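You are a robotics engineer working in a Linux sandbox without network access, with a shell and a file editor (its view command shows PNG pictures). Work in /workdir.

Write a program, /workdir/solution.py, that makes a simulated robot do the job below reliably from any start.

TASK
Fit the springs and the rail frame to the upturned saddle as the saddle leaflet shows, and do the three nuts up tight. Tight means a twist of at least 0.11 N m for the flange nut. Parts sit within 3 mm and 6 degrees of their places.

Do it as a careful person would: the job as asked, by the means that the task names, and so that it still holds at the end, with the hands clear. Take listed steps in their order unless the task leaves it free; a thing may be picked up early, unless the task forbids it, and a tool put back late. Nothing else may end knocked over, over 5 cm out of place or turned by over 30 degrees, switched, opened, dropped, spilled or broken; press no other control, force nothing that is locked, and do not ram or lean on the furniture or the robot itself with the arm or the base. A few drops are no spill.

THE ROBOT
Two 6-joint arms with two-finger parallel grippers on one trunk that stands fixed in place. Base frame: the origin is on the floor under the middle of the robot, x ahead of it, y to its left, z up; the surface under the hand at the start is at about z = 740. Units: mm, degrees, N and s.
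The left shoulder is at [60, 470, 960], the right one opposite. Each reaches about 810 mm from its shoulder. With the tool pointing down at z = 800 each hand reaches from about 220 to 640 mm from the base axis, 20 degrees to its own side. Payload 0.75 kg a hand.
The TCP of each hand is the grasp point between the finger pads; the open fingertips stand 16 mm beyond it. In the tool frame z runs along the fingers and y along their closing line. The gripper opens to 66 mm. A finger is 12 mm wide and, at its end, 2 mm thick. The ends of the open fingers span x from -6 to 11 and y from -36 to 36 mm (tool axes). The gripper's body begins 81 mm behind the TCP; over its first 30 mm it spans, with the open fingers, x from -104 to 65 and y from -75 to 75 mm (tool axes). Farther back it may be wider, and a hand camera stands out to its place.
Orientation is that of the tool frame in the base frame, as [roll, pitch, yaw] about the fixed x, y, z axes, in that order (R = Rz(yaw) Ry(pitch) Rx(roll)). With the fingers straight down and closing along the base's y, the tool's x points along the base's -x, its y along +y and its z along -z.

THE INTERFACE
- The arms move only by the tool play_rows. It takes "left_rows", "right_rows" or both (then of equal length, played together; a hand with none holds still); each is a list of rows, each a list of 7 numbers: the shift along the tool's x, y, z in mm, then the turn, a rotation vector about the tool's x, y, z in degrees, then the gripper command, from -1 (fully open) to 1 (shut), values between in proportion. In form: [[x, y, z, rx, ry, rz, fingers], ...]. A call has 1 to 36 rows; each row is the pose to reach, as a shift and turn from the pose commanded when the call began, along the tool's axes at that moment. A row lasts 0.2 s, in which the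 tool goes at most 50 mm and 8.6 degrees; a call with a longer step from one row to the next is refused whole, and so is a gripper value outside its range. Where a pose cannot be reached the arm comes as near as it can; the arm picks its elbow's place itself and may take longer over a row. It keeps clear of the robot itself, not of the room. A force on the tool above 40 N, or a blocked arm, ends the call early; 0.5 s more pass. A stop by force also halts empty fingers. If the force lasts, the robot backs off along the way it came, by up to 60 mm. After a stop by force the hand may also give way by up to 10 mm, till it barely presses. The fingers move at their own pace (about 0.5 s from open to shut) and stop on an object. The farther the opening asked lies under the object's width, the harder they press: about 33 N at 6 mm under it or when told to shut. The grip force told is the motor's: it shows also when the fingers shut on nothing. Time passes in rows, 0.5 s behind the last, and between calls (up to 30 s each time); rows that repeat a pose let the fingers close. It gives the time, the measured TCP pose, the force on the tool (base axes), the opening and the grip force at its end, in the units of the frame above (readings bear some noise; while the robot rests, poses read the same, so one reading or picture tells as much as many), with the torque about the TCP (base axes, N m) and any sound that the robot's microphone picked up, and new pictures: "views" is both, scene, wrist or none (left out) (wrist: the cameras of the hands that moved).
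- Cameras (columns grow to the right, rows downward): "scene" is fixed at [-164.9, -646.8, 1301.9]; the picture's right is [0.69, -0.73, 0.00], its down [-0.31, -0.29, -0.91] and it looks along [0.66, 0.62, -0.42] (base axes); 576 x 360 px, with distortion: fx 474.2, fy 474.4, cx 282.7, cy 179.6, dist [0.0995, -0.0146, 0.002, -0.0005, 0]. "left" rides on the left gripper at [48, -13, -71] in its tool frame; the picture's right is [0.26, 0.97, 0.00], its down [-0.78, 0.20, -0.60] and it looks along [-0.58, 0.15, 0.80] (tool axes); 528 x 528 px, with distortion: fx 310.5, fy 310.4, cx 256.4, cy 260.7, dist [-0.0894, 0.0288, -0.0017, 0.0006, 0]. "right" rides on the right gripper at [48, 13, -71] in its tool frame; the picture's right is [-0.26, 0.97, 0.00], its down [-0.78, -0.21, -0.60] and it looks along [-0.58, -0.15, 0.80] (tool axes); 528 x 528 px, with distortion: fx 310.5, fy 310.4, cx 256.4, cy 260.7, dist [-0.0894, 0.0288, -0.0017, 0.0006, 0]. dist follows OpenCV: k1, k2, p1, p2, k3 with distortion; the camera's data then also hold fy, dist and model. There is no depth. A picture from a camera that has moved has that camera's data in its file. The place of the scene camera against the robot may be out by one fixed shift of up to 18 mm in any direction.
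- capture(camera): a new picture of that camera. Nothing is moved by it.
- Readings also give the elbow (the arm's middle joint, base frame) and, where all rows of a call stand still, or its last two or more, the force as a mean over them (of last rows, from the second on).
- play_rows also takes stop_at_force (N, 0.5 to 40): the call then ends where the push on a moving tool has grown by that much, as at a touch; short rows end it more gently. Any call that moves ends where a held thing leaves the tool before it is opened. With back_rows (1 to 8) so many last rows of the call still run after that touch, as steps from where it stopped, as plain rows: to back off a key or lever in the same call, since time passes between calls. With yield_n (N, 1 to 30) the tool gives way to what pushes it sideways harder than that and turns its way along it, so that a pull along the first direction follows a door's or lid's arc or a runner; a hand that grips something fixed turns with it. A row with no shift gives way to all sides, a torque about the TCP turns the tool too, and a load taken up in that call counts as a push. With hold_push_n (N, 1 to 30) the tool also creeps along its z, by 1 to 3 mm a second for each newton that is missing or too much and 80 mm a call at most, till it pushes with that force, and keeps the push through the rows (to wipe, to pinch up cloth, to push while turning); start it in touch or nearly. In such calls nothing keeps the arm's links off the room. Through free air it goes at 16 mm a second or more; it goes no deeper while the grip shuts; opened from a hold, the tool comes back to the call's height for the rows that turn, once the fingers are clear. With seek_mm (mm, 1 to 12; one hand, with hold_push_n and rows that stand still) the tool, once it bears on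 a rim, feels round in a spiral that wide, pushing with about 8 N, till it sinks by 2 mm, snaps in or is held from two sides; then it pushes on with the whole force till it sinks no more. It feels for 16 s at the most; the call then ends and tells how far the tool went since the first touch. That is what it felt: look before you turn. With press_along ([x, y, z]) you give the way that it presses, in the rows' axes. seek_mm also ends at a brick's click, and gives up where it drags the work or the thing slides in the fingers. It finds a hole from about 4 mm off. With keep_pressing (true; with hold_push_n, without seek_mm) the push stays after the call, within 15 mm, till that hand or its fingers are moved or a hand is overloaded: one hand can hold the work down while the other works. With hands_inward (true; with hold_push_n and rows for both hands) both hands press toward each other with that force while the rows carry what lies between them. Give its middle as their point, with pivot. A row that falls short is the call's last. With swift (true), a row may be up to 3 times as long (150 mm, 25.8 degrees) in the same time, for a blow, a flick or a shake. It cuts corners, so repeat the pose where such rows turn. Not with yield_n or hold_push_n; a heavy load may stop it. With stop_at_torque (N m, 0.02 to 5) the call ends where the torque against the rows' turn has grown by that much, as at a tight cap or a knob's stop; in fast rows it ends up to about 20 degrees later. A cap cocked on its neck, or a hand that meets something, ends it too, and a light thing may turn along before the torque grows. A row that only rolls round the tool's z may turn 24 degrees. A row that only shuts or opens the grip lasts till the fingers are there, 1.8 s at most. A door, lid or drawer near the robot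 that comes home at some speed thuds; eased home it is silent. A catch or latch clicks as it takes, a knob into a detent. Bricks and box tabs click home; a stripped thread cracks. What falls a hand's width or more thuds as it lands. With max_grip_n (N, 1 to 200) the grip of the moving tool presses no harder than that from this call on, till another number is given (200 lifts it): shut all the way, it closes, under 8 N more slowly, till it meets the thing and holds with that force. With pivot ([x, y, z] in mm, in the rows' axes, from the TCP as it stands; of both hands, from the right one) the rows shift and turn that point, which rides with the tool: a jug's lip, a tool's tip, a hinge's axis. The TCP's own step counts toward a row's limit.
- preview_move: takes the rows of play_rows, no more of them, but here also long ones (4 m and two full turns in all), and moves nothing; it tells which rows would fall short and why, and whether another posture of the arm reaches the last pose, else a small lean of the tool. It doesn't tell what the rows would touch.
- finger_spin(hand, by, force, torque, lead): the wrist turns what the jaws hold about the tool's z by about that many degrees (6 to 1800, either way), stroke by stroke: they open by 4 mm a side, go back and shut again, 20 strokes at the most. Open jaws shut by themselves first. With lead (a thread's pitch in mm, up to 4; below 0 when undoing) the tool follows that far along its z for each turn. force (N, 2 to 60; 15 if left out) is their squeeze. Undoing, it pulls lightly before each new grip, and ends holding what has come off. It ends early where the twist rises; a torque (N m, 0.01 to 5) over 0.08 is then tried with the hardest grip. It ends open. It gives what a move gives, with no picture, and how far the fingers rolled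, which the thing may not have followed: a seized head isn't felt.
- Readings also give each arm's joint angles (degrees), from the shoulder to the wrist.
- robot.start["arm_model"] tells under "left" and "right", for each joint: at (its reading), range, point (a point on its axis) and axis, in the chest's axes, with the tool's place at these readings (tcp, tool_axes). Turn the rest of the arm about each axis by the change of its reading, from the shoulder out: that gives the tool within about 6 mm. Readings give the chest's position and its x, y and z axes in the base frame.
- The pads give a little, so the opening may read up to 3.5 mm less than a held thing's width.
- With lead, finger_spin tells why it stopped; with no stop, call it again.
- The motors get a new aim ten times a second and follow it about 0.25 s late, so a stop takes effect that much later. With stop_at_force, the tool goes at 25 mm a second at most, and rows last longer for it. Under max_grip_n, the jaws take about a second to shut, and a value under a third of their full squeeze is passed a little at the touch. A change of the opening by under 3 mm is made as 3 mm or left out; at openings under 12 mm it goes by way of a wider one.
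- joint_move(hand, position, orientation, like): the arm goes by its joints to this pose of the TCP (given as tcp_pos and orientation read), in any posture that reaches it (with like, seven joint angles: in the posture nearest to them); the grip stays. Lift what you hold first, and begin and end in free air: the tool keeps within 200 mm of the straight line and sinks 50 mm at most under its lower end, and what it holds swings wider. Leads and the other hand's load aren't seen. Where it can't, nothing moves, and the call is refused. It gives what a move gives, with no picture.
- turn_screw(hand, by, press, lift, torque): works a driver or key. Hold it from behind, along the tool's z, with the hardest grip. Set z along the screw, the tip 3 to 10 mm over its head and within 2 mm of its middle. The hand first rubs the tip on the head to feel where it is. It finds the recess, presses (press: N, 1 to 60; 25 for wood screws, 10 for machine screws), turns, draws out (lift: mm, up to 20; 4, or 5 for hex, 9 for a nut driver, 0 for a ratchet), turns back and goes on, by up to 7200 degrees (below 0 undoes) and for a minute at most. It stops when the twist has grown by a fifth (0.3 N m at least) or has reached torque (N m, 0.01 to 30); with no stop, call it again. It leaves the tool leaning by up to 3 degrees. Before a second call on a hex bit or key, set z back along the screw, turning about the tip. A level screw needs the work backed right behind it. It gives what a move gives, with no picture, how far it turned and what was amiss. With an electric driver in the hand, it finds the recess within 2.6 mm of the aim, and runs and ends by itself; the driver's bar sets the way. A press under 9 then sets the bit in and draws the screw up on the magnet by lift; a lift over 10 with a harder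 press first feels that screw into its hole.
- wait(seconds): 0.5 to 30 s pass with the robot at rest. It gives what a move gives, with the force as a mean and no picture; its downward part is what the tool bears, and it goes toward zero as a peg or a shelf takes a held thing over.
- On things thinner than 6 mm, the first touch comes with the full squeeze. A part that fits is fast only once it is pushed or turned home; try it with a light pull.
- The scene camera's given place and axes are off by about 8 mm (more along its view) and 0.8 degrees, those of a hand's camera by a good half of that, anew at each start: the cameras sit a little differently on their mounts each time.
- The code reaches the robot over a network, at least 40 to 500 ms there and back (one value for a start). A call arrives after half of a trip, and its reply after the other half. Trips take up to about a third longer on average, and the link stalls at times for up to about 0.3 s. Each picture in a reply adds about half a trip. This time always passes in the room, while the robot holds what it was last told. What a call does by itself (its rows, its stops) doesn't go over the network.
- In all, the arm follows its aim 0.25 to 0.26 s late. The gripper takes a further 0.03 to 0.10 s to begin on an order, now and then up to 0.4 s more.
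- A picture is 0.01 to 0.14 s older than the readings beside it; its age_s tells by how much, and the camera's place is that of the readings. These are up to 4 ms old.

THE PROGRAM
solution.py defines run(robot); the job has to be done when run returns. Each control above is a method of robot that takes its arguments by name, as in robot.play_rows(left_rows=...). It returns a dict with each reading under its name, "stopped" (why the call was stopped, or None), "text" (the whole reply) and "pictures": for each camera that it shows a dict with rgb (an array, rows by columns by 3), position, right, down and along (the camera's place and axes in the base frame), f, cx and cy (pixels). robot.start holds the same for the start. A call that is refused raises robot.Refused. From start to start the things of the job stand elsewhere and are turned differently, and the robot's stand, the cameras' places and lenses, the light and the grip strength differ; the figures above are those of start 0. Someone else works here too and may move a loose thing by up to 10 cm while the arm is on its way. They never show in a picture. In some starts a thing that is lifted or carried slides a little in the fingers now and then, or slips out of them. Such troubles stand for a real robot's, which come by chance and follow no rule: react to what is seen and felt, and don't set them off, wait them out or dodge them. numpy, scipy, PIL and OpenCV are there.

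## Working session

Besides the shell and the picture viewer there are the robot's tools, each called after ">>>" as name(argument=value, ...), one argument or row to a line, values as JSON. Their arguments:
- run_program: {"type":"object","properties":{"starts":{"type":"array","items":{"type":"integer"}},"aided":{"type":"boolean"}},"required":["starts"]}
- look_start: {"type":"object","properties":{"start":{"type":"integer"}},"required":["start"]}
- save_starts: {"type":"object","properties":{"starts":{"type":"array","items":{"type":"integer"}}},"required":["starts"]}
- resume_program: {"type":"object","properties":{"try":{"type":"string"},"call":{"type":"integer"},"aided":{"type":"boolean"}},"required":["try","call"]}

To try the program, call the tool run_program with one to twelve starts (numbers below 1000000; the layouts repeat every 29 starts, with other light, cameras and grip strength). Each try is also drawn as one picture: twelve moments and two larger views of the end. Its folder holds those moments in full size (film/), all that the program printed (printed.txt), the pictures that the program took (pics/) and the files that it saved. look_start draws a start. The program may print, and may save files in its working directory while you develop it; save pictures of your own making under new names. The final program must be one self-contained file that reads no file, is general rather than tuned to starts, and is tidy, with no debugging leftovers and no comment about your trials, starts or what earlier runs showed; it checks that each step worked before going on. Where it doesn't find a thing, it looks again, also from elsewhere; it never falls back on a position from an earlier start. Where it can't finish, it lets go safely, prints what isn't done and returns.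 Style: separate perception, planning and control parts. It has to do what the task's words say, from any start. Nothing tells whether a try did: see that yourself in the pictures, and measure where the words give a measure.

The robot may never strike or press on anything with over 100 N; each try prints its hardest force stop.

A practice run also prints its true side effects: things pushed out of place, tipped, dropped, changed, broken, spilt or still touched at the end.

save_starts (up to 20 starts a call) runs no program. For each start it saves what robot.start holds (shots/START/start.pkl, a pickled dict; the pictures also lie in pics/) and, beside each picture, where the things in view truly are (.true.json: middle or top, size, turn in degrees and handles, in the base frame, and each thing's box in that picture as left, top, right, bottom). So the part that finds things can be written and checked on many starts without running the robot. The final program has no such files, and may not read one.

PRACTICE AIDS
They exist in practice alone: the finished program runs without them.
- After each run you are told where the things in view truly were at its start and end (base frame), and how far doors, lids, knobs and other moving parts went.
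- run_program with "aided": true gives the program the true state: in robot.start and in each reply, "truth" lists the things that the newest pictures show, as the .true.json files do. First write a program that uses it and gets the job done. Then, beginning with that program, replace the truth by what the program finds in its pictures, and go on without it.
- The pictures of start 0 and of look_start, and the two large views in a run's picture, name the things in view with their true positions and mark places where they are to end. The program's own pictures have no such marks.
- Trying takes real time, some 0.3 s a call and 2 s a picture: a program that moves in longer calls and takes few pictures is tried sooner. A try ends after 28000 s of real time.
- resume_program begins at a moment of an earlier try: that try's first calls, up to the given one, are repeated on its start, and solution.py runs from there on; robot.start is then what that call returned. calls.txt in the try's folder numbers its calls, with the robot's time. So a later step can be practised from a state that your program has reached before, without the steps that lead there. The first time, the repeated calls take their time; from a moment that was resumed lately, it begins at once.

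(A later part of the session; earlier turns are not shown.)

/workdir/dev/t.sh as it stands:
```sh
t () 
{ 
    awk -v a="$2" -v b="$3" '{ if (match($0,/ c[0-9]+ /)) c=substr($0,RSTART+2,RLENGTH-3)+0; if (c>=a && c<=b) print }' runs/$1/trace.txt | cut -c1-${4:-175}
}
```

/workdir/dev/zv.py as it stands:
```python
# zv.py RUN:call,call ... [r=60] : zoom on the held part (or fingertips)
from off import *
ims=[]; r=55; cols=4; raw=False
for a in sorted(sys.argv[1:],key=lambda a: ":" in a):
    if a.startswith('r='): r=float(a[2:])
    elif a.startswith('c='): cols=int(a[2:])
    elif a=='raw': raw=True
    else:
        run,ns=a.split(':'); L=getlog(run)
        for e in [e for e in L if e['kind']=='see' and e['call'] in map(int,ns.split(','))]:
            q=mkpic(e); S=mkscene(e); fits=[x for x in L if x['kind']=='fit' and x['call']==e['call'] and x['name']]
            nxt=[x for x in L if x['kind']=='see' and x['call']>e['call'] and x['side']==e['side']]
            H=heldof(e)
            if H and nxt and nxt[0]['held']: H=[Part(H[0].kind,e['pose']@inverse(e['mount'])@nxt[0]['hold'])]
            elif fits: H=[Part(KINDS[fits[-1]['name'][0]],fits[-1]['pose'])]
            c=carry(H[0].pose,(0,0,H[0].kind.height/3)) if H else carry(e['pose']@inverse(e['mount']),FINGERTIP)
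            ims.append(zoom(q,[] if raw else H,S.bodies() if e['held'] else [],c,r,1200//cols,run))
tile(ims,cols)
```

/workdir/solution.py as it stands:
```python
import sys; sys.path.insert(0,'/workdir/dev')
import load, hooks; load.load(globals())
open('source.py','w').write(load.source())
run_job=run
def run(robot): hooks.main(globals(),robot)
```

>>> run_program(
  starts=[215,219,220,221,225,226,227,228,230,231,235,239],
  aided=true,
)

```text
start 215: the program ran to its end; ended at 1062 s after 352 calls; force stops 0; side effects: none; picture: runs/033_start215/film.png
truly, at the start (base frame, mm): spring cup middle [335.0, 150.0, 761.0], turned -90.0 degrees; spring cup middle [335.0, 290.0, 757.0], turned -90.0 degrees; large coil spring middle [258.0, 125.0, 770.0], turned 134.0 degrees; spring cup middle [410.0, 150.0, 761.0], turned -90.0 degrees; spring cup middle [410.0, 290.0, 757.0], turned -90.0 degrees; large coil spring middle [566.0, 22.0, 779.0], turned -142.0 degrees; small nose spring middle [563.0, 247.0, 769.0], turned 158.0 degrees; rail frame middle [344.0, -305.0, 764.0], turned -78.0 degrees; cross brace middle [500.0, 245.0, 760.0], turned -90.0 degrees; flange nut middle [505.0, -217.0, 762.0], turned -90.0 degrees; flange nut middle [505.0, -279.0, 762.0], turned -90.0 degrees; flange nut middle [505.0, -341.0, 762.0], turned -90.0 degrees; saddle top middle [405.0, -35.0, 805.0], turned -90.0 degrees; saddle board middle [430.0, -40.0, 764.0], turned -90.0 degrees
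truly, at the end (base frame, mm): spring cup middle [344.0, 42.0, 776.0], turned -91.0 degrees; spring cup middle [464.0, 40.0, 833.0], turned -166.0 degrees; large coil spring middle [463.0, 40.0, 805.0], turned 169.0 degrees; spring cup middle [464.0, 40.0, 776.0], turned -76.0 degrees; spring cup middle [344.0, 42.0, 833.0], turned -121.0 degrees; large coil spring middle [344.0, 42.0, 805.0], turned -115.0 degrees; small nose spring middle [401.0, -128.0, 792.0], turned 79.0 degrees; rail frame middle [402.0, -44.0, 837.0], turned -91.0 degrees; cross brace middle [404.0, 42.0, 843.0], turned -1.0 degrees; flange nut middle [464.0, 40.0, 851.0], turned -105.0 degrees; flange nut middle [344.0, 42.0, 851.0], turned -170.0 degrees; flange nut middle [401.0, -129.0, 821.0], turned -82.0 degrees; dust shield middle [605.0, -565.0, 759.0], turned -90.0 degrees; saddle leaflet middle [700.0, -315.0, 873.0], turned -90.0 degrees; saddle board middle [429.0, -40.0, 764.0], turned -90.0 degrees
c205 Setback: the flange nut on the nose stud is not seen in its place.
c352 The saddle is assembled and its three nuts are tight.
real time 2795

start 219: the program ran to its end; ended at 1219 s after 429 calls; force stops 0; side effects: none; picture: runs/033_start219/film.png
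truly, at the start (base frame, mm): spring cup middle [335.0, 50.0, 761.0], turned -90.0 degrees; spring cup middle [335.0, 190.0, 757.0], turned -90.0 degrees; large coil spring middle [279.0, 254.0, 774.0], turned -86.0 degrees; spring cup middle [410.0, 50.0, 761.0], turned -90.0 degrees; spring cup middle [410.0, 190.0, 757.0], turned -90.0 degrees; large coil spring middle [253.0, -92.0, 770.0], turned -54.0 degrees; small nose spring middle [259.0, 123.0, 760.0], turned -41.0 degrees; rail frame middle [357.0, -483.0, 763.0], turned -12.0 degrees; cross brace middle [500.0, 145.0, 760.0], turned -90.0 degrees; flange nut middle [505.0, -317.0, 762.0], turned -90.0 degrees; flange nut middle [505.0, -379.0, 762.0], turned -90.0 degrees; flange nut middle [505.0, -441.0, 762.0], turned -90.0 degrees; saddle top middle [405.0, -135.0, 805.0], turned -90.0 degrees; saddle board middle [430.0, -140.0, 764.0], turned -90.0 degrees
truly, at the end (base frame, mm): spring cup middle [463.0, -61.0, 776.0], turned -122.0 degrees; spring cup middle [342.0, -61.0, 833.0], turned -74.0 degrees; large coil spring middle [342.0, -61.0, 805.0], turned 145.0 degrees; spring cup middle [343.0, -61.0, 776.0], turned 2.0 degrees; spring cup middle [463.0, -61.0, 833.0], turned -165.0 degrees; large coil spring middle [463.0, -61.0, 805.0], turned -83.0 degrees; small nose spring middle [402.0, -231.0, 792.0], turned -59.0 degrees; rail frame middle [402.0, -146.0, 837.0], turned -90.0 degrees; cross brace middle [402.0, -60.0, 843.0], turned 0.0 degrees; flange nut middle [403.0, -231.0, 821.0], turned -96.0 degrees; saddle board middle [429.0, -141.0, 764.0], turned -90.0 degrees; saddle top middle [403.0, -136.0, 805.0], turned -90.0 degrees; saddle leaflet middle [700.0, -415.0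, 873.0], turned -90.0 degrees; cage nut middle [540.0, -665.0, 761.0], turned -90.0 degrees
c109 Setback: the large spring does not go onto its stud.
c429 The saddle is assembled and its three nuts are tight.
real time 3039

start 220: the program ran to its end; ended at 1036 s after 337 calls; force stops 0; side effects: none; picture: runs/033_start220/film.png
truly, at the start (base frame, mm): spring cup middle [385.0, 200.0, 761.0], turned -90.0 degrees; spring cup middle [385.0, 340.0, 757.0], turned -90.0 degrees; large coil spring middle [308.0, 56.0, 774.0], turned 111.0 degrees; spring cup middle [460.0, 200.0, 761.0], turned -90.0 degrees; spring cup middle [460.0, 340.0, 757.0], turned -90.0 degrees; large coil spring middle [495.0, 269.0, 779.0], turned 116.0 degrees; small nose spring middle [620.0, 119.0, 769.0], turned 7.0 degrees; rail frame middle [418.0, -267.0, 769.0], turned -70.0 degrees; cross brace middle [550.0, 295.0, 760.0], turned -90.0 degrees; flange nut middle [555.0, -167.0, 762.0], turned -90.0 degrees; flange nut middle [555.0, -229.0, 762.0], turned -90.0 degrees; flange nut middle [555.0, -291.0, 762.0], turned -90.0 degrees; saddle top middle [455.0, 15.0, 805.0], turned -90.0 degrees; saddle board middle [480.0, 10.0, 764.0], turned -90.0 degrees
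truly, at the end (base frame, mm): spring cup middle [393.0, 90.0, 776.0], turned -89.0 degrees; spring cup middle [513.0, 89.0, 833.0], turned 165.0 degrees; large coil spring middle [512.0, 89.0, 805.0], turned -159.0 degrees; spring cup middle [513.0, 89.0, 776.0], turned -75.0 degrees; spring cup middle [393.0, 90.0, 833.0], turned -120.0 degrees; large coil spring middle [393.0, 89.0, 805.0], turned 87.0 degrees; small nose spring middle [453.0, -81.0, 792.0], turned 18.0 degrees; rail frame middle [452.0, 4.0, 837.0], turned -90.0 degrees; cross brace middle [453.0, 90.0, 843.0], turned 0.0 degrees; flange nut middle [453.0, -80.0, 821.0], turned -79.0 degrees; flange nut middle [514.0, 89.0, 851.0], turned -158.0 degrees; flange nut middle [394.0, 90.0, 851.0], turned -90.0 degrees; cage nut middle [590.0, -515.0, 761.0], turned -90.0 degrees; saddle top middle [453.0, 14.0, 805.0], turned -90.0 degrees; dust shield middle [655.0, -515.0, 759.0], turned -90.0 degrees
c337 The saddle is assembled and its three nuts are tight.
real time 2771

start 221: the program ran to its end; ended at 1237 s after 391 calls; force stops 0; side effects: none; picture: runs/033_start221/film.png
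truly, at the start (base frame, mm): spring cup middle [335.0, 50.0, 761.0], turned -90.0 degrees; spring cup middle [335.0, 190.0, 757.0], turned -90.0 degrees; large coil spring middle [545.0, -72.0, 779.0], turned -36.0 degrees; spring cup middle [410.0, 50.0, 761.0], turned -90.0 degrees; spring cup middle [410.0, 190.0, 757.0], turned -90.0 degrees; large coil spring middle [255.0, 64.0, 774.0], turned -41.0 degrees; small nose spring middle [290.0, 253.0, 760.0], turned -49.0 degrees; rail frame middle [362.0, -431.0, 763.0], turned -30.0 degrees; cross brace middle [500.0, 145.0, 760.0], turned -90.0 degrees; flange nut middle [505.0, -317.0, 762.0], turned -90.0 degrees; flange nut middle [505.0, -379.0, 762.0], turned -90.0 degrees; flange nut middle [505.0, -441.0, 762.0], turned -90.0 degrees; saddle top middle [405.0, -135.0, 805.0], turned -90.0 degrees; saddle board middle [430.0, -140.0, 764.0], turned -90.0 degrees
truly, at the end (base frame, mm): spring cup middle [462.0, -60.0, 776.0], turned -135.0 degrees; spring cup middle [342.0, -61.0, 833.0], turned -44.0 degrees; large coil spring middle [342.0, -61.0, 805.0], turned -16.0 degrees; spring cup middle [342.0, -60.0, 776.0], turned -70.0 degrees; spring cup middle [462.0, -60.0, 833.0], turned -150.0 degrees; large coil spring middle [462.0, -61.0, 805.0], turned -135.0 degrees; small nose spring middle [403.0, -230.0, 792.0], turned -74.0 degrees; rail frame middle [402.0, -146.0, 837.0], turned -90.0 degrees; cross brace middle [402.0, -59.0, 843.0], turned 0.0 degrees; flange nut middle [403.0, -230.0, 821.0], turned -96.0 degrees; flange nut middle [342.0, -60.0, 851.0], turned -154.0 degrees; flange nut middle [462.0, -60.0, 851.0], turned -164.0 degrees; saddle board middle [430.0, -140.0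, 764.0], turned -90.0 degrees; saddle top middle [403.0, -136.0, 805.0], turned -90.0 degrees; saddle leaflet middle [700.0, -415.0, 873.0], turned -90.0 degrees
c391 The saddle is assembled and its three nuts are tight.
real time 3318

start 225: the program ran to its end; ended at 1558 s after 480 calls; force stops 0; side effects: none; picture: runs/033_start225/film.png
truly, at the start (base frame, mm): spring cup middle [385.0, 100.0, 761.0], turned -90.0 degrees; spring cup middle [385.0, 240.0, 757.0], turned -90.0 degrees; large coil spring middle [353.0, 307.0, 770.0], turned 111.0 degrees; spring cup middle [460.0, 100.0, 761.0], turned -90.0 degrees; spring cup middle [460.0, 240.0, 757.0], turned -90.0 degrees; large coil spring middle [594.0, -102.0, 779.0], turned 176.0 degrees; small nose spring middle [598.0, -153.0, 769.0], turned -107.0 degrees; rail frame middle [384.0, -389.0, 762.0], turned -12.0 degrees; cross brace middle [550.0, 195.0, 760.0], turned -90.0 degrees; flange nut middle [555.0, -267.0, 762.0], turned -90.0 degrees; flange nut middle [555.0, -329.0, 762.0], turned -90.0 degrees; flange nut middle [555.0, -391.0, 762.0], turned -90.0 degrees; saddle top middle [455.0, -85.0, 805.0], turned -90.0 degrees; saddle board middle [480.0, -90.0, 764.0], turned -90.0 degrees
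truly, at the end (base frame, mm): spring cup middle [513.0, -10.0, 776.0], turned -121.0 degrees; spring cup middle [393.0, -10.0, 833.0], turned -150.0 degrees; spring cup middle [513.0, -10.0, 833.0], turned -166.0 degrees; large coil spring middle [513.0, -11.0, 805.0], turned -170.0 degrees; small nose spring middle [453.0, -180.0, 792.0], turned -127.0 degrees; rail frame middle [453.0, -95.0, 837.0], turned -90.0 degrees; cross brace middle [453.0, -9.0, 843.0], turned 0.0 degrees; flange nut middle [393.0, -10.0, 851.0], turned 179.0 degrees; flange nut middle [513.0, -10.0, 851.0], turned -141.0 degrees; flange nut middle [453.0, -180.0, 821.0], turned -97.0 degrees; saddle board middle [480.0, -90.0, 764.0], turned -90.0 degrees; saddle top middle [453.0, -85.0, 805.0], turned -90.0 degrees
c58 Setback: the large spring is not where it was.
c480 The saddle is assembled and its three nuts are tight.
real time 4311

start 226: the program ran to its end; ended at 1145 s after 398 calls; force stops 0; side effects: none; picture: runs/033_start226/film.png
truly, at the start (base frame, mm): spring cup middle [335.0, 100.0, 761.0], turned -90.0 degrees; spring cup middle [335.0, 240.0, 757.0], turned -90.0 degrees; large coil spring middle [555.0, -36.0, 779.0], turned -133.0 degrees; spring cup middle [410.0, 100.0, 761.0], turned -90.0 degrees; spring cup middle [410.0, 240.0, 757.0], turned -90.0 degrees; large coil spring middle [337.0, 180.0, 779.0], turned -83.0 degrees; small nose spring middle [558.0, 163.0, 769.0], turned 35.0 degrees; rail frame middle [390.0, -341.0, 782.0], turned -90.0 degrees; cross brace middle [500.0, 195.0, 760.0], turned -90.0 degrees; flange nut middle [505.0, -267.0, 762.0], turned -90.0 degrees; flange nut middle [505.0, -329.0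, 762.0], turned -90.0 degrees; flange nut middle [505.0, -391.0, 762.0], turned -90.0 degrees; saddle top middle [405.0, -85.0, 805.0], turned -90.0 degrees; saddle board middle [430.0, -90.0, 764.0], turned -90.0 degrees
truly, at the end (base frame, mm): spring cup middle [462.0, -10.0, 776.0], turned -136.0 degrees; spring cup middle [342.0, -10.0, 833.0], turned -120.0 degrees; large coil spring middle [462.0, -11.0, 805.0], turned -148.0 degrees; spring cup middle [343.0, -10.0, 776.0], turned -71.0 degrees; spring cup middle [462.0, -10.0, 833.0], turned -165.0 degrees; large coil spring middle [343.0, -10.0, 805.0], turned -98.0 degrees; small nose spring middle [402.0, -180.0, 792.0], turned -55.0 degrees; rail frame middle [402.0, -96.0, 837.0], turned -90.0 degrees; cross brace middle [402.0, -9.0, 843.0], turned 0.0 degrees; flange nut middle [403.0, -180.0, 821.0], turned -78.0 degrees; flange nut middle [463.0, -10.0, 851.0], turned -127.0 degrees; flange nut middle [343.0, -10.0, 851.0], turned -146.0 degrees; saddle board middle [430.0, -90.0, 764.0], turned -90.0 degrees; saddle top middle [403.0, -86.0, 805.0], turned -90.0 degrees; saddle leaflet middle [700.0, -365.0, 873.0], turned -90.0 degrees
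c398 The saddle is assembled and its three nuts are tight.
real time 3264

start 227: the program ran to its end; ended at 1300 s after 449 calls; force stops 0; side effects: none; picture: runs/033_start227/film.png
truly, at the start (base frame, mm): spring cup middle [385.0, 200.0, 761.0], turned -90.0 degrees; spring cup middle [385.0, 340.0, 757.0], turned -90.0 degrees; large coil spring middle [300.0, 30.0, 770.0], turned -67.0 degrees; spring cup middle [460.0, 200.0, 761.0], turned -90.0 degrees; spring cup middle [460.0, 340.0, 757.0], turned -90.0 degrees; large coil spring middle [366.0, 405.0, 770.0], turned 26.0 degrees; small nose spring middle [607.0, 200.0, 769.0], turned 5.0 degrees; rail frame middle [424.0, -270.0, 764.0], turned 6.0 degrees; cross brace middle [550.0, 295.0, 760.0], turned -90.0 degrees; flange nut middle [555.0, -167.0, 762.0], turned -90.0 degrees; flange nut middle [555.0, -229.0, 762.0], turned -90.0 degrees; flange nut middle [555.0, -291.0, 762.0], turned -90.0 degrees; saddle top middle [455.0, 15.0, 805.0], turned -90.0 degrees; saddle board middle [480.0, 10.0, 764.0], turned -90.0 degrees
truly, at the end (base frame, mm): spring cup middle [393.0, 91.0, 776.0], turned -74.0 degrees; spring cup middle [392.0, 91.0, 833.0], turned -103.0 degrees; large coil spring middle [392.0, 92.0, 805.0], turned -51.0 degrees; spring cup middle [512.0, 91.0, 776.0], turned 0.0 degrees; spring cup middle [512.0, 90.0, 833.0], turned -90.0 degrees; large coil spring middle [512.0, 91.0, 805.0], turned 56.0 degrees; small nose spring middle [453.0, -79.0, 792.0], turned -25.0 degrees; rail frame middle [452.0, 5.0, 837.0], turned -90.0 degrees; cross brace middle [452.0, 91.0, 843.0], turned 0.0 degrees; flange nut middle [513.0, 91.0,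 851.0], turned 151.0 degrees; flange nut middle [452.0, -79.0, 821.0], turned -94.0 degrees; flange nut middle [393.0, 91.0, 851.0], turned -80.0 degrees; cage nut middle [590.0, -515.0, 761.0], turned -90.0 degrees; cage nut middle [590.0, -580.0, 761.0], turned -90.0 degrees; saddle top middle [452.0, 15.0, 805.0], turned -90.0 degrees
c139 Setback: the left arm was stopped on its way.
c449 The saddle is assembled and its three nuts are tight.
real time 3745

start 228: the program ran to its end; ended at 1234 s after 400 calls; force stops 0; side effects: none; picture: runs/033_start228/film.png
truly, at the start (base frame, mm): spring cup middle [385.0, 50.0, 761.0], turned -90.0 degrees; spring cup middle [385.0, 190.0, 757.0], turned -90.0 degrees; large coil spring middle [615.0, 194.0, 779.0], turned 104.0 degrees; spring cup middle [460.0, 50.0, 761.0], turned -90.0 degrees; spring cup middle [460.0, 190.0, 757.0], turned -90.0 degrees; large coil spring middle [612.0, -9.0, 779.0], turned -149.0 degrees; small nose spring middle [298.0, 242.0, 751.0], turned -128.0 degrees; rail frame middle [419.0, -469.0, 764.0], turned -174.0 degrees; cross brace middle [550.0, 145.0, 760.0], turned -90.0 degrees; flange nut middle [555.0, -317.0, 762.0], turned -90.0 degrees; flange nut middle [555.0, -379.0, 762.0], turned -90.0 degrees; flange nut middle [555.0, -441.0, 762.0], turned -90.0 degrees; saddle top middle [455.0, -135.0, 805.0], turned -90.0 degrees; saddle board middle [480.0, -140.0, 764.0], turned -90.0 degrees
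truly, at the end (base frame, mm): spring cup middle [513.0, -59.0, 776.0], turned -121.0 degrees; spring cup middle [393.0, -59.0, 833.0], turned -60.0 degrees; large coil spring middle [512.0, -60.0, 805.0], turned 104.0 degrees; spring cup middle [393.0, -59.0, 776.0], turned -79.0 degrees; spring cup middle [513.0, -59.0, 833.0], turned -48.0 degrees; large coil spring middle [393.0, -59.0, 805.0], turned 165.0 degrees; small nose spring middle [453.0, -229.0, 792.0], turned -151.0 degrees; rail frame middle [453.0, -145.0, 837.0], turned -90.0 degrees; cross brace middle [452.0, -58.0, 843.0], turned 0.0 degrees; flange nut middle [454.0, -229.0, 821.0], turned -97.0 degrees; flange nut middle [513.0, -59.0, 851.0], turned -148.0 degrees; flange nut middle [393.0, -59.0, 851.0], turned -145.0 degrees; saddle board middle [480.0, -140.0, 764.0], turned -90.0 degrees; saddle top middle [453.0, -135.0, 805.0], turned -90.0 degrees
c400 The saddle is assembled and its three nuts are tight.
real time 3566

start 230: the program ran to its end; ended at 1170 s after 377 calls; force stops 0; side effects: none; picture: runs/033_start230/film.png
truly, at the start (base frame, mm): spring cup middle [335.0, 50.0, 761.0], turned -90.0 degrees; spring cup middle [335.0, 190.0, 757.0], turned -90.0 degrees; large coil spring middle [567.0, 41.0, 779.0], turned -96.0 degrees; spring cup middle [410.0, 50.0, 761.0], turned -90.0 degrees; spring cup middle [410.0, 190.0, 757.0], turned -90.0 degrees; large coil spring middle [281.0, 38.0, 779.0], turned 95.0 degrees; small nose spring middle [368.0, 257.0, 760.0], turned 13.0 degrees; rail frame middle [344.0, -433.0, 764.0], turned -121.0 degrees; cross brace middle [500.0, 145.0, 760.0], turned -90.0 degrees; flange nut middle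 [505.0, -317.0, 762.0], turned -90.0 degrees; flange nut middle [505.0, -379.0, 762.0], turned -90.0 degrees; flange nut middle [505.0, -441.0, 762.0], turned -90.0 degrees; saddle top middle [405.0, -135.0, 805.0], turned -90.0 degrees; saddle board middle [430.0, -140.0, 764.0], turned -90.0 degrees
truly, at the end (base frame, mm): spring cup middle [343.0, -60.0, 776.0], turned 46.0 degrees; spring cup middle [342.0, -60.0, 833.0], turned -165.0 degrees; large coil spring middle [342.0, -59.0, 805.0], turned -110.0 degrees; spring cup middle [462.0, -60.0, 776.0], turned -135.0 degrees; spring cup middle [462.0, -60.0, 833.0], turned -150.0 degrees; large coil spring middle [462.0, -60.0, 805.0], turned 81.0 degrees; small nose spring middle [403.0, -230.0, 792.0], turned -29.0 degrees; rail frame middle [402.0, -145.0, 837.0], turned -90.0 degrees; cross brace middle [402.0, -59.0, 843.0], turned 0.0 degrees; flange nut middle [403.0, -230.0, 821.0], turned -93.0 degrees; flange nut middle [463.0, -60.0, 851.0], turned 141.0 degrees; flange nut middle [343.0, -60.0, 851.0], turned -133.0 degrees; saddle board middle [430.0, -140.0, 764.0], turned -90.0 degrees; saddle top middle [403.0, -135.0, 805.0], turned -90.0 degrees; saddle leaflet middle [700.0, -415.0, 873.0], turned -90.0 degrees; cage nut middle [540.0, -665.0, 761.0], turned -90.0 degrees
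c115 Setback: the nose spring is not where it was.
c377 The saddle is assembled and its three nuts are tight.
real time 2903

start 231: the program ran to its end; ended at 1220 s after 399 calls; force stops 0; side effects: none; picture: runs/033_start231/film.png
truly, at the start (base frame, mm): spring cup middle [385.0, 100.0, 761.0], turned -90.0 degrees; spring cup middle [385.0, 240.0, 757.0], turned -90.0 degrees; large coil spring middle [307.0, 289.0, 774.0], turned 74.0 degrees; spring cup middle [460.0, 100.0, 761.0], turned -90.0 degrees; spring cup middle [460.0, 240.0, 757.0], turned -90.0 degrees; large coil spring middle [601.0, 124.0, 779.0], turned 167.0 degrees; small nose spring middle [332.0, 188.0, 769.0], turned -75.0 degrees; rail frame middle [411.0, -353.0, 764.0], turned -176.0 degrees; cross brace middle [550.0, 195.0, 760.0], turned -90.0 degrees; flange nut middle [555.0, -267.0, 762.0], turned -90.0 degrees; flange nut middle [555.0, -329.0, 762.0], turned -90.0 degrees; flange nut middle [555.0, -391.0, 762.0], turned -90.0 degrees; saddle top middle [455.0, -85.0, 805.0], turned -90.0 degrees; saddle board middle [480.0, -90.0, 764.0], turned -90.0 degrees; saddle leaflet middle [750.0, -365.0, 873.0], turned -90.0 degrees
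truly, at the end (base frame, mm): spring cup middle [512.0, -9.0, 776.0], turned -120.0 degrees; spring cup middle [392.0, -9.0, 833.0], turned -164.0 degrees; spring cup middle [512.0, -9.0, 833.0], turned -165.0 degrees; large coil spring middle [511.0, -8.0, 805.0], turned 137.0 degrees; small nose spring middle [452.0, -178.0, 792.0], turned -64.0 degrees; rail frame middle [452.0, -94.0, 837.0], turned -90.0 degrees; cross brace middle [452.0, -8.0, 843.0], turned 0.0 degrees; flange nut middle [512.0, -9.0, 851.0], turned -140.0 degrees; flange nut middle [453.0, -179.0, 821.0], turned -77.0 degrees; saddle board middle [480.0, -90.0, 764.0], turned -90.0 degrees; saddle top middle [452.0, -84.0, 805.0], turned -90.0 degrees
c204 Setback: the flange nut on the nose stud is not seen in its place.
c399 The saddle is assembled and its three nuts are tight.
real time 3296

start 235: the program ran to its end; ended at 1328 s after 401 calls; force stops 0; side effects: none; picture: runs/033_start235/film.png
truly, at the start (base frame, mm): spring cup middle [385.0, 250.0, 761.0], turned -90.0 degrees; spring cup middle [385.0, 390.0, 757.0], turned -90.0 degrees; large coil spring middle [313.0, 443.0, 770.0], turned 91.0 degrees; spring cup middle [460.0, 250.0, 761.0], turned -90.0 degrees; spring cup middle [460.0, 390.0, 757.0], turned -90.0 degrees; large coil spring middle [460.0, 320.0, 779.0], turned -90.0 degrees; small nose spring middle [301.0, 27.0, 751.0], turned -90.0 degrees; rail frame middle [425.0, -199.0, 773.0], turned -98.0 degrees; cross brace middle [550.0, 345.0, 760.0], turned -90.0 degrees; flange nut middle [555.0, -117.0, 762.0], turned -90.0 degrees; flange nut middle [555.0, -179.0, 762.0], turned -90.0 degrees; flange nut middle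 [555.0, -241.0, 762.0], turned -90.0 degrees; saddle top middle [455.0, 65.0, 805.0], turned -90.0 degrees; saddle board middle [480.0, 60.0, 764.0], turned -90.0 degrees
truly, at the end (base frame, mm): spring cup middle [392.0, 141.0, 776.0], turned -88.0 degrees; spring cup middle [512.0, 141.0, 833.0], turned -120.0 degrees; large coil spring middle [512.0, 142.0, 805.0], turned 48.0 degrees; spring cup middle [512.0, 141.0, 776.0], turned -12.0 degrees; spring cup middle [392.0, 142.0, 833.0], turned -119.0 degrees; large coil spring middle [392.0, 142.0, 805.0], turned -118.0 degrees; small nose spring middle [451.0, -29.0, 792.0], turned -96.0 degrees; rail frame middle [451.0, 55.0, 837.0], turned -90.0 degrees; cross brace middle [452.0, 142.0, 843.0], turned 0.0 degrees; flange nut middle [392.0, 142.0, 851.0], turned -118.0 degrees; cage nut middle [590.0, -465.0, 761.0], turned -90.0 degrees; saddle top middle [452.0, 66.0, 805.0], turned -90.0 degrees; cage nut middle [590.0, -530.0, 761.0], turned -90.0 degrees; dust shield middle [655.0, -465.0, 759.0], turned -90.0 degrees; saddle board middle [479.0, 61.0, 764.0], turned -90.0 degrees; worn pulley middle [600.0, -605.0, 761.0], turned -90.0 degrees
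c219 Setback: the flange nut is not where it was.
c401 The saddle is assembled and its three nuts are tight.
real time 3460

start 239: the program ran to its end; ended at 1181 s after 432 calls; force stops 0; side effects: none; picture: runs/033_start239/film.png
truly, at the start (base frame, mm): spring cup middle [435.0, 200.0, 761.0], turned -90.0 degrees; spring cup middle [435.0, 340.0, 757.0], turned -90.0 degrees; large coil spring middle [435.0, 270.0, 779.0], turned -90.0 degrees; spring cup middle [510.0, 200.0, 761.0], turned -90.0 degrees; spring cup middle [510.0, 340.0, 757.0], turned -90.0 degrees; large coil spring middle [354.0, 223.0, 770.0], turned 103.0 degrees; small nose spring middle [483.0, 258.0, 769.0], turned 170.0 degrees; rail frame middle [482.0, -266.0, 764.0], turned 177.0 degrees; cross brace middle [600.0, 295.0, 760.0], turned -90.0 degrees; flange nut middle [605.0, -167.0, 762.0], turned -90.0 degrees; flange nut middle [605.0, -229.0, 762.0], turned -90.0 degrees; flange nut middle [605.0, -291.0, 762.0], turned -90.0 degrees; saddle top middle [505.0, 15.0, 805.0], turned -90.0 degrees; saddle board middle [530.0, 10.0, 764.0], turned -90.0 degrees
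truly, at the end (base frame, mm): spring cup middle [442.0, 90.0, 776.0], turned -59.0 degrees; spring cup middle [442.0, 90.0, 833.0], turned -118.0 degrees; large coil spring middle [562.0, 92.0, 805.0], turned -136.0 degrees; spring cup middle [562.0, 92.0, 776.0], turned -29.0 degrees; spring cup middle [562.0, 92.0, 833.0], turned -47.0 degrees; large coil spring middle [442.0, 90.0, 805.0], turned 101.0 degrees; rail frame middle [503.0, 6.0, 837.0], turned -89.0 degrees; cross brace middle [502.0, 92.0, 843.0], turned 1.0 degrees; flange nut middle [562.0, 92.0, 851.0], turned 175.0 degrees; flange nut middle [442.0, 90.0, 851.0], turned -88.0 degrees; cage nut middle [640.0, -515.0, 761.0], turned -90.0 degrees
c432 The saddle is assembled and its three nuts are tight.
real time 3542
```

```bash
cd /workdir; python3 dev/verify.py 033 2>&1 | cut -c1-260; source dev/t.sh; t 033_start219 84 112 150 | grep -E "PLAN|_thread|_dip|IN HAND|SAY|_align" | head -70
```

```text
033_215 12 places ['spring cup 1 [-0.3 -0.9 0.0] tilt 180 c352', 'spring cup -1 [-0.3 -1.0 0.0] tilt 180 c352'] [['0.27', '0.26'], ['0.22', '0.32'], ['0.22', '0.30']] slips 0
033_219 12 places ['spring cup 1 [0.0 -1.0 0.0] tilt 180 c429', 'spring cup -1 [-1.0 -1.0 0.0] tilt 180 c429'] [['0.25', '0.25'], ['0.22', '0.31'], ['0.30', '0.28']] slips 0
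033_220 12 places ['spring cup 1 [0.0 -1.0 0.0] tilt 180 c337', 'spring cup -1 [0.0 0.0 0.0] tilt 180 c337'] [['0.30', '0.24'], ['0.22', '0.29'], ['0.24', '0.28']] slips 0
033_221 12 places ['spring cup 1 [-1.0 0.0 0.0] tilt 180 c391', 'spring cup -1 [-1.0 -1.0 0.0] tilt 180 c391'] [['0.25', '0.26'], ['0.25', '0.27'], ['0.24', '0.24']] slips 0
033_225 12 places ['spring cup 1 [0.0 -1.0 0.0] tilt 180 c480', 'spring cup -1 [0.0 -1.0 0.0] tilt 180 c480'] [['0.22', '0.22'], ['0.22', '0.28'], ['0.25', '0.30']] slips 0
033_226 12 places ['spring cup 1 [-1.0 0.0 0.0] tilt 180 c398', 'spring cup -1 [-1.0 0.0 0.0] tilt 180 c398'] [['0.24', '0.28'], ['0.28', '0.24'], ['0.24', '0.29']] slips 0
033_227 12 places ['spring cup 1 [0.0 -1.0 0.0] tilt 180 c449', 'spring cup -1 [0.0 0.0 0.0] tilt 180 c449', 'small nose spring 0 [1.0 0.5 0.0] tilt 180 c449'] [['0.19', '0.19'], ['0.24', '0.26'], ['0.24', '0.30']] slips 1
033_228 12 places ['spring cup 1 [0.0 0.0 0.0] tilt 180 c400', 'spring cup -1 [0.0 0.0 0.0] tilt 180 c400', 'small nose spring 0 [0.0 0.5 0.0] tilt 180 c400'] [['0.23', '0.34'], ['0.21', '0.29'], ['0.20', '0.36']] slips 0
033_230 12 places ['spring cup 1 [-1.0 -1.0 0.0] tilt 180 c377', 'spring cup -1 [-1.0 -1.0 0.0] tilt 180 c377'] [['0.26', '0.26'], ['0.23', '0.27'], ['0.29', '0.34']] slips 0
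033_231 12 places ['spring cup 1 [0.0 -1.0 0.0] tilt 180 c399', 'spring cup -1 [0.0 -1.0 0.0] tilt 180 c399'] [['0.27', '0.26'], ['0.25', '0.26'], ['0.27', '0.26']] slips 0
033_235 12 places ['spring cup 1 [0.0 -1.0 0.0] tilt 180 c401', 'spring cup -1 [0.0 0.0 0.0] tilt 180 c401', 'small nose spring 0 [-1.0 -0.5 0.0] tilt 180 c401'] [['0.25', '0.30'], ['0.28', '0.26'], ['0.27', '0.26']] slips 0
033_239 12 places ['spring cup 1 [0.3 -1.0 0.0] tilt 180 c432', 'spring cup -1 [0.3 -0.9 0.0] tilt 180 c432'] [['0.20', '0.31'], ['0.26', '0.25'], ['0.24', '0.29']] slips 0
    IN HAND True hold [0.4 -1.0 1.2 1.2 -0.0 0.1] miss [-1.4 -0.6 -4.5 -1.3 -0.1 -0.4]
  _align [10.5, 1.2]
    IN HAND True hold [0.4 -1.1 1.2 1.3 -0.0 0.1] miss [1.0 0.4 -9.7 0.2 0.1 0.1]
  _dip [12.7]
    IN HAND True hold [0.5 -1.0 1.2 1.2 -0.0 0.1] miss [0.9 -0.4 -4.1 -0.4 -0.0 0.0]
  _dip [8.0]
    IN HAND True hold [0.5 -1.0 1.3 1.2 0.0 0.1] miss [0.3 1.0 -4.1 -0.2 0.2 0.0]
  _align [10.5, 1.2]
    IN HAND True hold [0.5 -1.2 1.3 1.3 -0.0 0.1] miss [-1.9 2.1 -13.0 0.1 0.0 0.1]
    IN HAND True hold [0.5 -1.2 1.2 1.3 -0.0 0.1] miss [-3.4 1.9 -13.3 0.1 0.4 0.1]
  _dip [16.3]
    IN HAND True hold [0.5 -1.1 1.2 1.3 -0.0 0.1] miss [-3.2 0.9 -4.1 -0.6 0.1 -0.0]
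  _dip [8.0]
    IN HAND True hold [0.5 -0.9 1.2 1.2 0.0 0.1] miss [-4.2 2.3 -4.1 -0.5 0.4 -0.0]
  _align [10.5, 1.2]
    IN HAND True hold [0.6 -0.9 1.2 1.3 0.0 0.1] miss [0.5 -0.3 -4.2 -0.3 0.0 -0.1]
    IN HAND True hold [0.5 -0.9 1.2 1.2 -0.0 0.1] miss [1.6 1.0 -10.4 -0.1 -0.2 -0.1]
  _dip [13.4]
    IN HAND True hold [0.5 -0.8 1.2 1.1 -0.0 0.1] miss [2.0 -0.5 -4.1 -0.6 -0.3 -0.4]
  _dip [8.0]
    IN HAND True hold [0.5 -0.8 1.3 1.0 -0.0 0.1] miss [1.8 -0.1 -4.2 -0.6 -0.1 -0.5]
  _align [10.5, 1.2]
    IN HAND True hold [0.5 -0.9 1.2 1.2 -0.0 0.1] miss [-0.7 -0.5 -9.3 0.1 -0.1 0.0]
  _dip [12.3]
    IN HAND True hold [0.5 -0.9 1.2 1.2 0.0 0.1] miss [0.0 -2.4 -4.2 -0.4 -0.4 -0.1]
  _dip [8.0]
    IN HAND True hold [0.5 -1.0 1.2 1.2 -0.0 0.1] miss [-0.1 -2.5 -4.1 -0.4 -0.3 -0.3]
  _align [10.5, 1.2]
    IN HAND True hold [0.4 -0.9 1.2 1.2 -0.0 0.1] miss [-0.4 1.0 -11.8 -0.2 -0.3 -0.3]
    IN HAND True hold [0.3 -1.1 1.1 1.3 0.0 0.1] miss [0.1 5.1 -12.0 0.7 -0.4 -0.3]
    IN HAND True hold [0.3 -1.2 1.1 1.4 0.0 0.1] miss [1.1 3.1 -11.3 0.3 -0.7 -0.2]
  _dip [14.3]
    IN HAND True hold [0.4 -1.0 1.2 1.2 -0.0 0.1] miss [1.2 1.8 -4.1 -0.2 -0.8 -0.3]
  _dip [8.0]
    IN HAND True hold [0.5 -0.9 1.2 1.2 -0.0 0.1] miss [0.9 1.9 -4.0 -0.2 -0.8 -0.2]
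SAY c109 t305 rt600 Setback: the large spring does not go onto its stud.
  _align [9.0, 4.0]
    IN HAND True hold [0.5 -1.0 1.2 1.3 -0.0 0.1] miss [1.0 0.7 -7.8 -0.0 -0.0 -0.1]
```

```bash
cd /workdir && source dev/t.sh; t 033_start225 57 58 170 | tail -7; grep -E "FOUND large|^PLAN large" runs/033_start225/trace.txt | cut -c1-150; echo; t 033_start230 114 115 170 | tail -7;  grep -E "FOUND nose|^PLAN nose" runs/033_start230/trace.txt | cut -c1-150; echo; t 033_start235 218 219 170 | tail -7; grep -E "FOUND flange|^PLAN flange" runs/033_start235/trace.txt | cut -c1-150; echo; t 033_start215 205 207 170 | grep -E "fit|SADDLE|SAY"; t 033_start231 204 206 170 | grep -E "fit|SADDLE|SAY"; python3 dev/zv.py 033_225:58 033_230:115 033_235:219 033_215:205 r=45 c=4
```

```text
PLAN large spring right cost 0.9+0.7 pitch 30->30 yaw 60->45 from [114.4 -12.5 0.0] to [35.0 78.4 26.3]
  r c58 t219 rt358 tip [115.8 -10.7 90.0] err [0.7 0.7 0.5 0.1 -0.1 -0.3] q [30 -27 41 18 53 -42] F [10 6 0] tw -0.06 op 65.8
  see#58 right share 0.65 n 207 d [0.2 0.1 -0.3 0.0 0.0 -0.1] |u| 0.6 sd [0.30 0.48 0.55] saddle [0.0 -1.6 0.1]
    fit(pin_down) #58 share 0.07 n 161 d [8.8 -1.6 2.2 0.1 0.9 0.0] at [123.2 -14.1 2.2] tilt [0.9 -0.1]
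    fit(_resight) #58 share 0.07 n 161 d [0.5 -1.5 0.0 0.0 0.0 0.0] at [126.3 -14.2 0.0] tilt [-0.0 0.0]
SAY c58 t219 rt359 Setback: the large spring is not where it was.
JOB recover c58 t219 rt359
  FOUND large spring [-127.5 398.3 -9.0] [0 0 0]
  FOUND large spring [114.4 -12.5 0.0] [0 -0 -0]
PLAN large spring right cost 0.9+0.7 pitch 30->30 yaw 60->45 from [114.4 -12.5 0.0] to [35.0 78.4 26.3]
  FOUND large spring [-126.1 399.0 -9.0] [0 -0 -0]
  FOUND large spring [63.3 -30.5 0.0] [-0 0 0]
PLAN large spring right cost 0.5+1.0 pitch 25->25 yaw 30->45 from [63.3 -30.5 0.0] to [34.9 78.8 26.3]
PLAN large spring left cost 0.6+0.4 pitch 10->10 yaw 30->-60 from [-126.1 399.0 -9.0] to [-85.3 78.7 26.3]

PLAN nose spring left cost 0.0+0.0 pitch 0->0 yaw -30->-60 from [-61.8 397.7 -9.0] to [-132.0 187.0 0.0]
  l c115 t346 rt599 tip [-62.1 398.9 66.9] err [-0.4 1.1 0.9 0.0 -0.1 -0.1] q [-34 -61 102 -0 48 -4] F [-1 1 -2] tw 0.03 op 65.8
  see#115 left share 0.95 n 121 d [-0.1 0.5 -0.5 0.1 0.0 0.2] |u| 0.8 sd [0.57 0.57 0.76] saddle [-0.3 0.8 -0.2]
    fit(pin_down) #115 share 0.07 n 97 d [-1.6 -7.2 0.2 0.9 -0.2 -0.0] at [-63.4 390.4 -8.8] tilt [-0.2 -0.9]
    fit(_resight) #115 share 0.08 n 97 d [-1.1 -0.6 0.0 0.0 0.0 0.0] at [-64.5 389.2 -9.0] tilt [0.0 0.0]
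SAY c115 t346 rt599 Setback: the nose spring is not where it was.
JOB recover c115 t346 rt599
  FOUND nose spring [-61.8 397.7 -9.0] [-0 -0 0]
PLAN nose spring left cost 0.0+0.0 pitch 0->0 yaw -30->-60 from [-61.8 397.7 -9.0] to [-132.0 187.0 0.0]
  FOUND nose spring [-32.4 407.7 -9.0] [0 0 0]
PLAN nose spring left cost 0.0+0.0 pitch 0->0 yaw -50->-60 from [-32.4 407.7 -9.0] to [-132.0 187.0 0.0]
PLAN nose spring right cost 0.0+0.0 pitch 5->5 yaw 70->40 from [-132.9 187.6 0.0] to [-25.4 -89.0 22.7]

PLAN flange nut left cost 0.2+0.0 pitch 5->5 yaw -105->-45 from [-118.2 -84.1 0.0] to [-85.4 80.4 104.9]
  l c219 t654 rt1212 tip [-118.4 -83.2 60.6] err [-0.2 0.7 1.5 0.1 0.1 -0.1] q [-57 -28 42 -8 70 47] F [1 -2 -1] tw 0.01 op 65.6
  see#219 left share 0.67 n 302 d [-0.2 1.0 -0.5 0.2 0.1 -0.0] |u| 0.7 sd [0.28 0.17 0.26] saddle [0.0 0.8 0.4]
    fit(pin_down) #219 share 0.52 n 76 d [-0.4 -0.7 1.3 -0.0 0.5 0.3] at [-118.6 -84.8 1.3] tilt [0.5 0.0]
    fit(_resight) #219 share 0.47 n 72 d [-0.0 0.1 0.0 -0.0 -0.0 0.3] at [-118.6 -85.2 0.0] tilt [-0.0 -0.0]
SAY c219 t654 rt1212 Setback: the flange nut is not where it was.
JOB recover c219 t654 rt1212
  FOUND flange nut [75.6 -177.1 8.0] [-0 0 -2]
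  FOUND flange nut [75.5 -239.3 8.0] [0 -0 -2]
  FOUND flange nut [75.4 -301.5 8.0] [-0 -0 -2]
PLAN flange nut right cost 0.2+0.2 pitch 15->15 yaw 28->60 from [75.6 -177.1 8.0] to [-120.0 -85.0 0.0]
PLAN flange nut left cost 0.4+0.0 pitch 5->5 yaw -120->-45 from [-117.0 -83.1 0.0] to [33.2 80.8 104.9]
PLAN flange nut right cost 0.0+0.1 pitch 5->5 yaw 28->75 from [75.5 -239.3 8.0] to [-120.0 -85.0 0.0]
PLAN flange nut left cost 0.2+0.0 pitch 5->5 yaw -105->-45 from [-118.2 -84.1 0.0] to [-85.4 80.4 104.9]
  FOUND flange nut [75.3 -301.4 8.0] [-0 0 -2]
  FOUND flange nut [-118.3 -84.2 0.0] [0 0 -15]
PLAN flange nut left cost 0.2+0.2 pitch 15->15 yaw -45->-45 from [-118.3 -84.2 0.0] to [-85.9 79.9 104.9]
PLAN flange nut right cost 0.1+0.1 pitch 10->10 yaw 28->45 from [75.3 -301.4 8.0] to [-25.2 -89.8 74.7]

    fit(find_on_saddle) #205 share 0.73 n 79 d [-1.0 -0.3 4.5 1.1 -2.0 -1.8] at [-26.9 -89.9 79.2] tilt [-1.3 -0.9]
  ON SADDLE flange nut [-1.0 -0.3 4.5 1.1 -2.0 -1.8]
SAY c205 t537 rt991 Setback: the flange nut on the nose stud is not seen in its place.
STEP fit flange nut on the nose stud c206 t539 rt993
    fit(find_on_saddle) #207 share 0.73 n 81 d [-0.9 -0.6 5.3 -1.3 -1.1 4.4] at [-26.8 -90.2 80.0] tilt [-1.1 1.3]
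  ON SADDLE flange nut [-0.9 -0.6 5.3 -1.3 -1.1 4.4]
    fit(find_on_saddle) #204 share 0.72 n 77 d [-1.4 -0.0 3.5 1.4 1.3 -1.7] at [-27.8 -89.0 78.2] tilt [2.1 -0.5]
  ON SADDLE flange nut [-1.4 -0.0 3.5 1.4 1.3 -1.7]
SAY c204 t592 rt1066 Setback: the flange nut on the nose stud is not seen in its place.
STEP fit flange nut on the nose stud c205 t594 rt1068
    fit(find_on_saddle) #206 share 0.75 n 81 d [0.5 -0.2 1.1 -0.8 -2.4 10.2] at [-25.9 -89.2 75.8] tilt [-2.5 0.6]
  ON SADDLE flange nut [0.5 -0.2 1.1 -0.8 -2.4 10.2]
```

View /workdir/tmp/a.png

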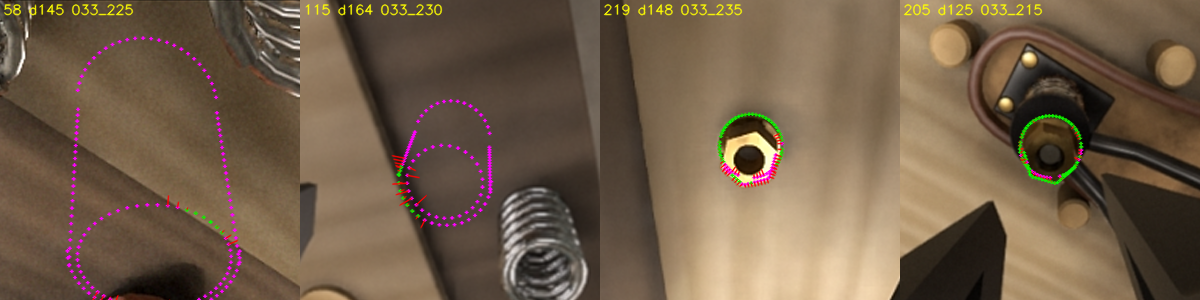

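```bash
cd /workdir && ls && wc -l src/*.py && cat dev/build.sh && diff -r src old/src_033 && echo same
```

```text
dev
old
pics
runs
shots
solution.py
src
start0
tmp
   102 src/10_geometry.py
   217 src/20_solids.py
   251 src/30_picture.py
   324 src/40_kit.py
   132 src/50_kinematics.py
   379 src/60_scene.py
   370 src/70_planning.py
   255 src/80_arm.py
   192 src/85_handling.py
   145 src/87_nuts.py
   270 src/90_job.py
  2637 total
#!/bin/bash
cd /workdir && python3 -c "
import sys; sys.path.insert(0,'dev'); import load
open('solution.py','w').write(load.source())"
python3 -m pyflakes solution.py 2>/dev/null; wc -l solution.py
same
```

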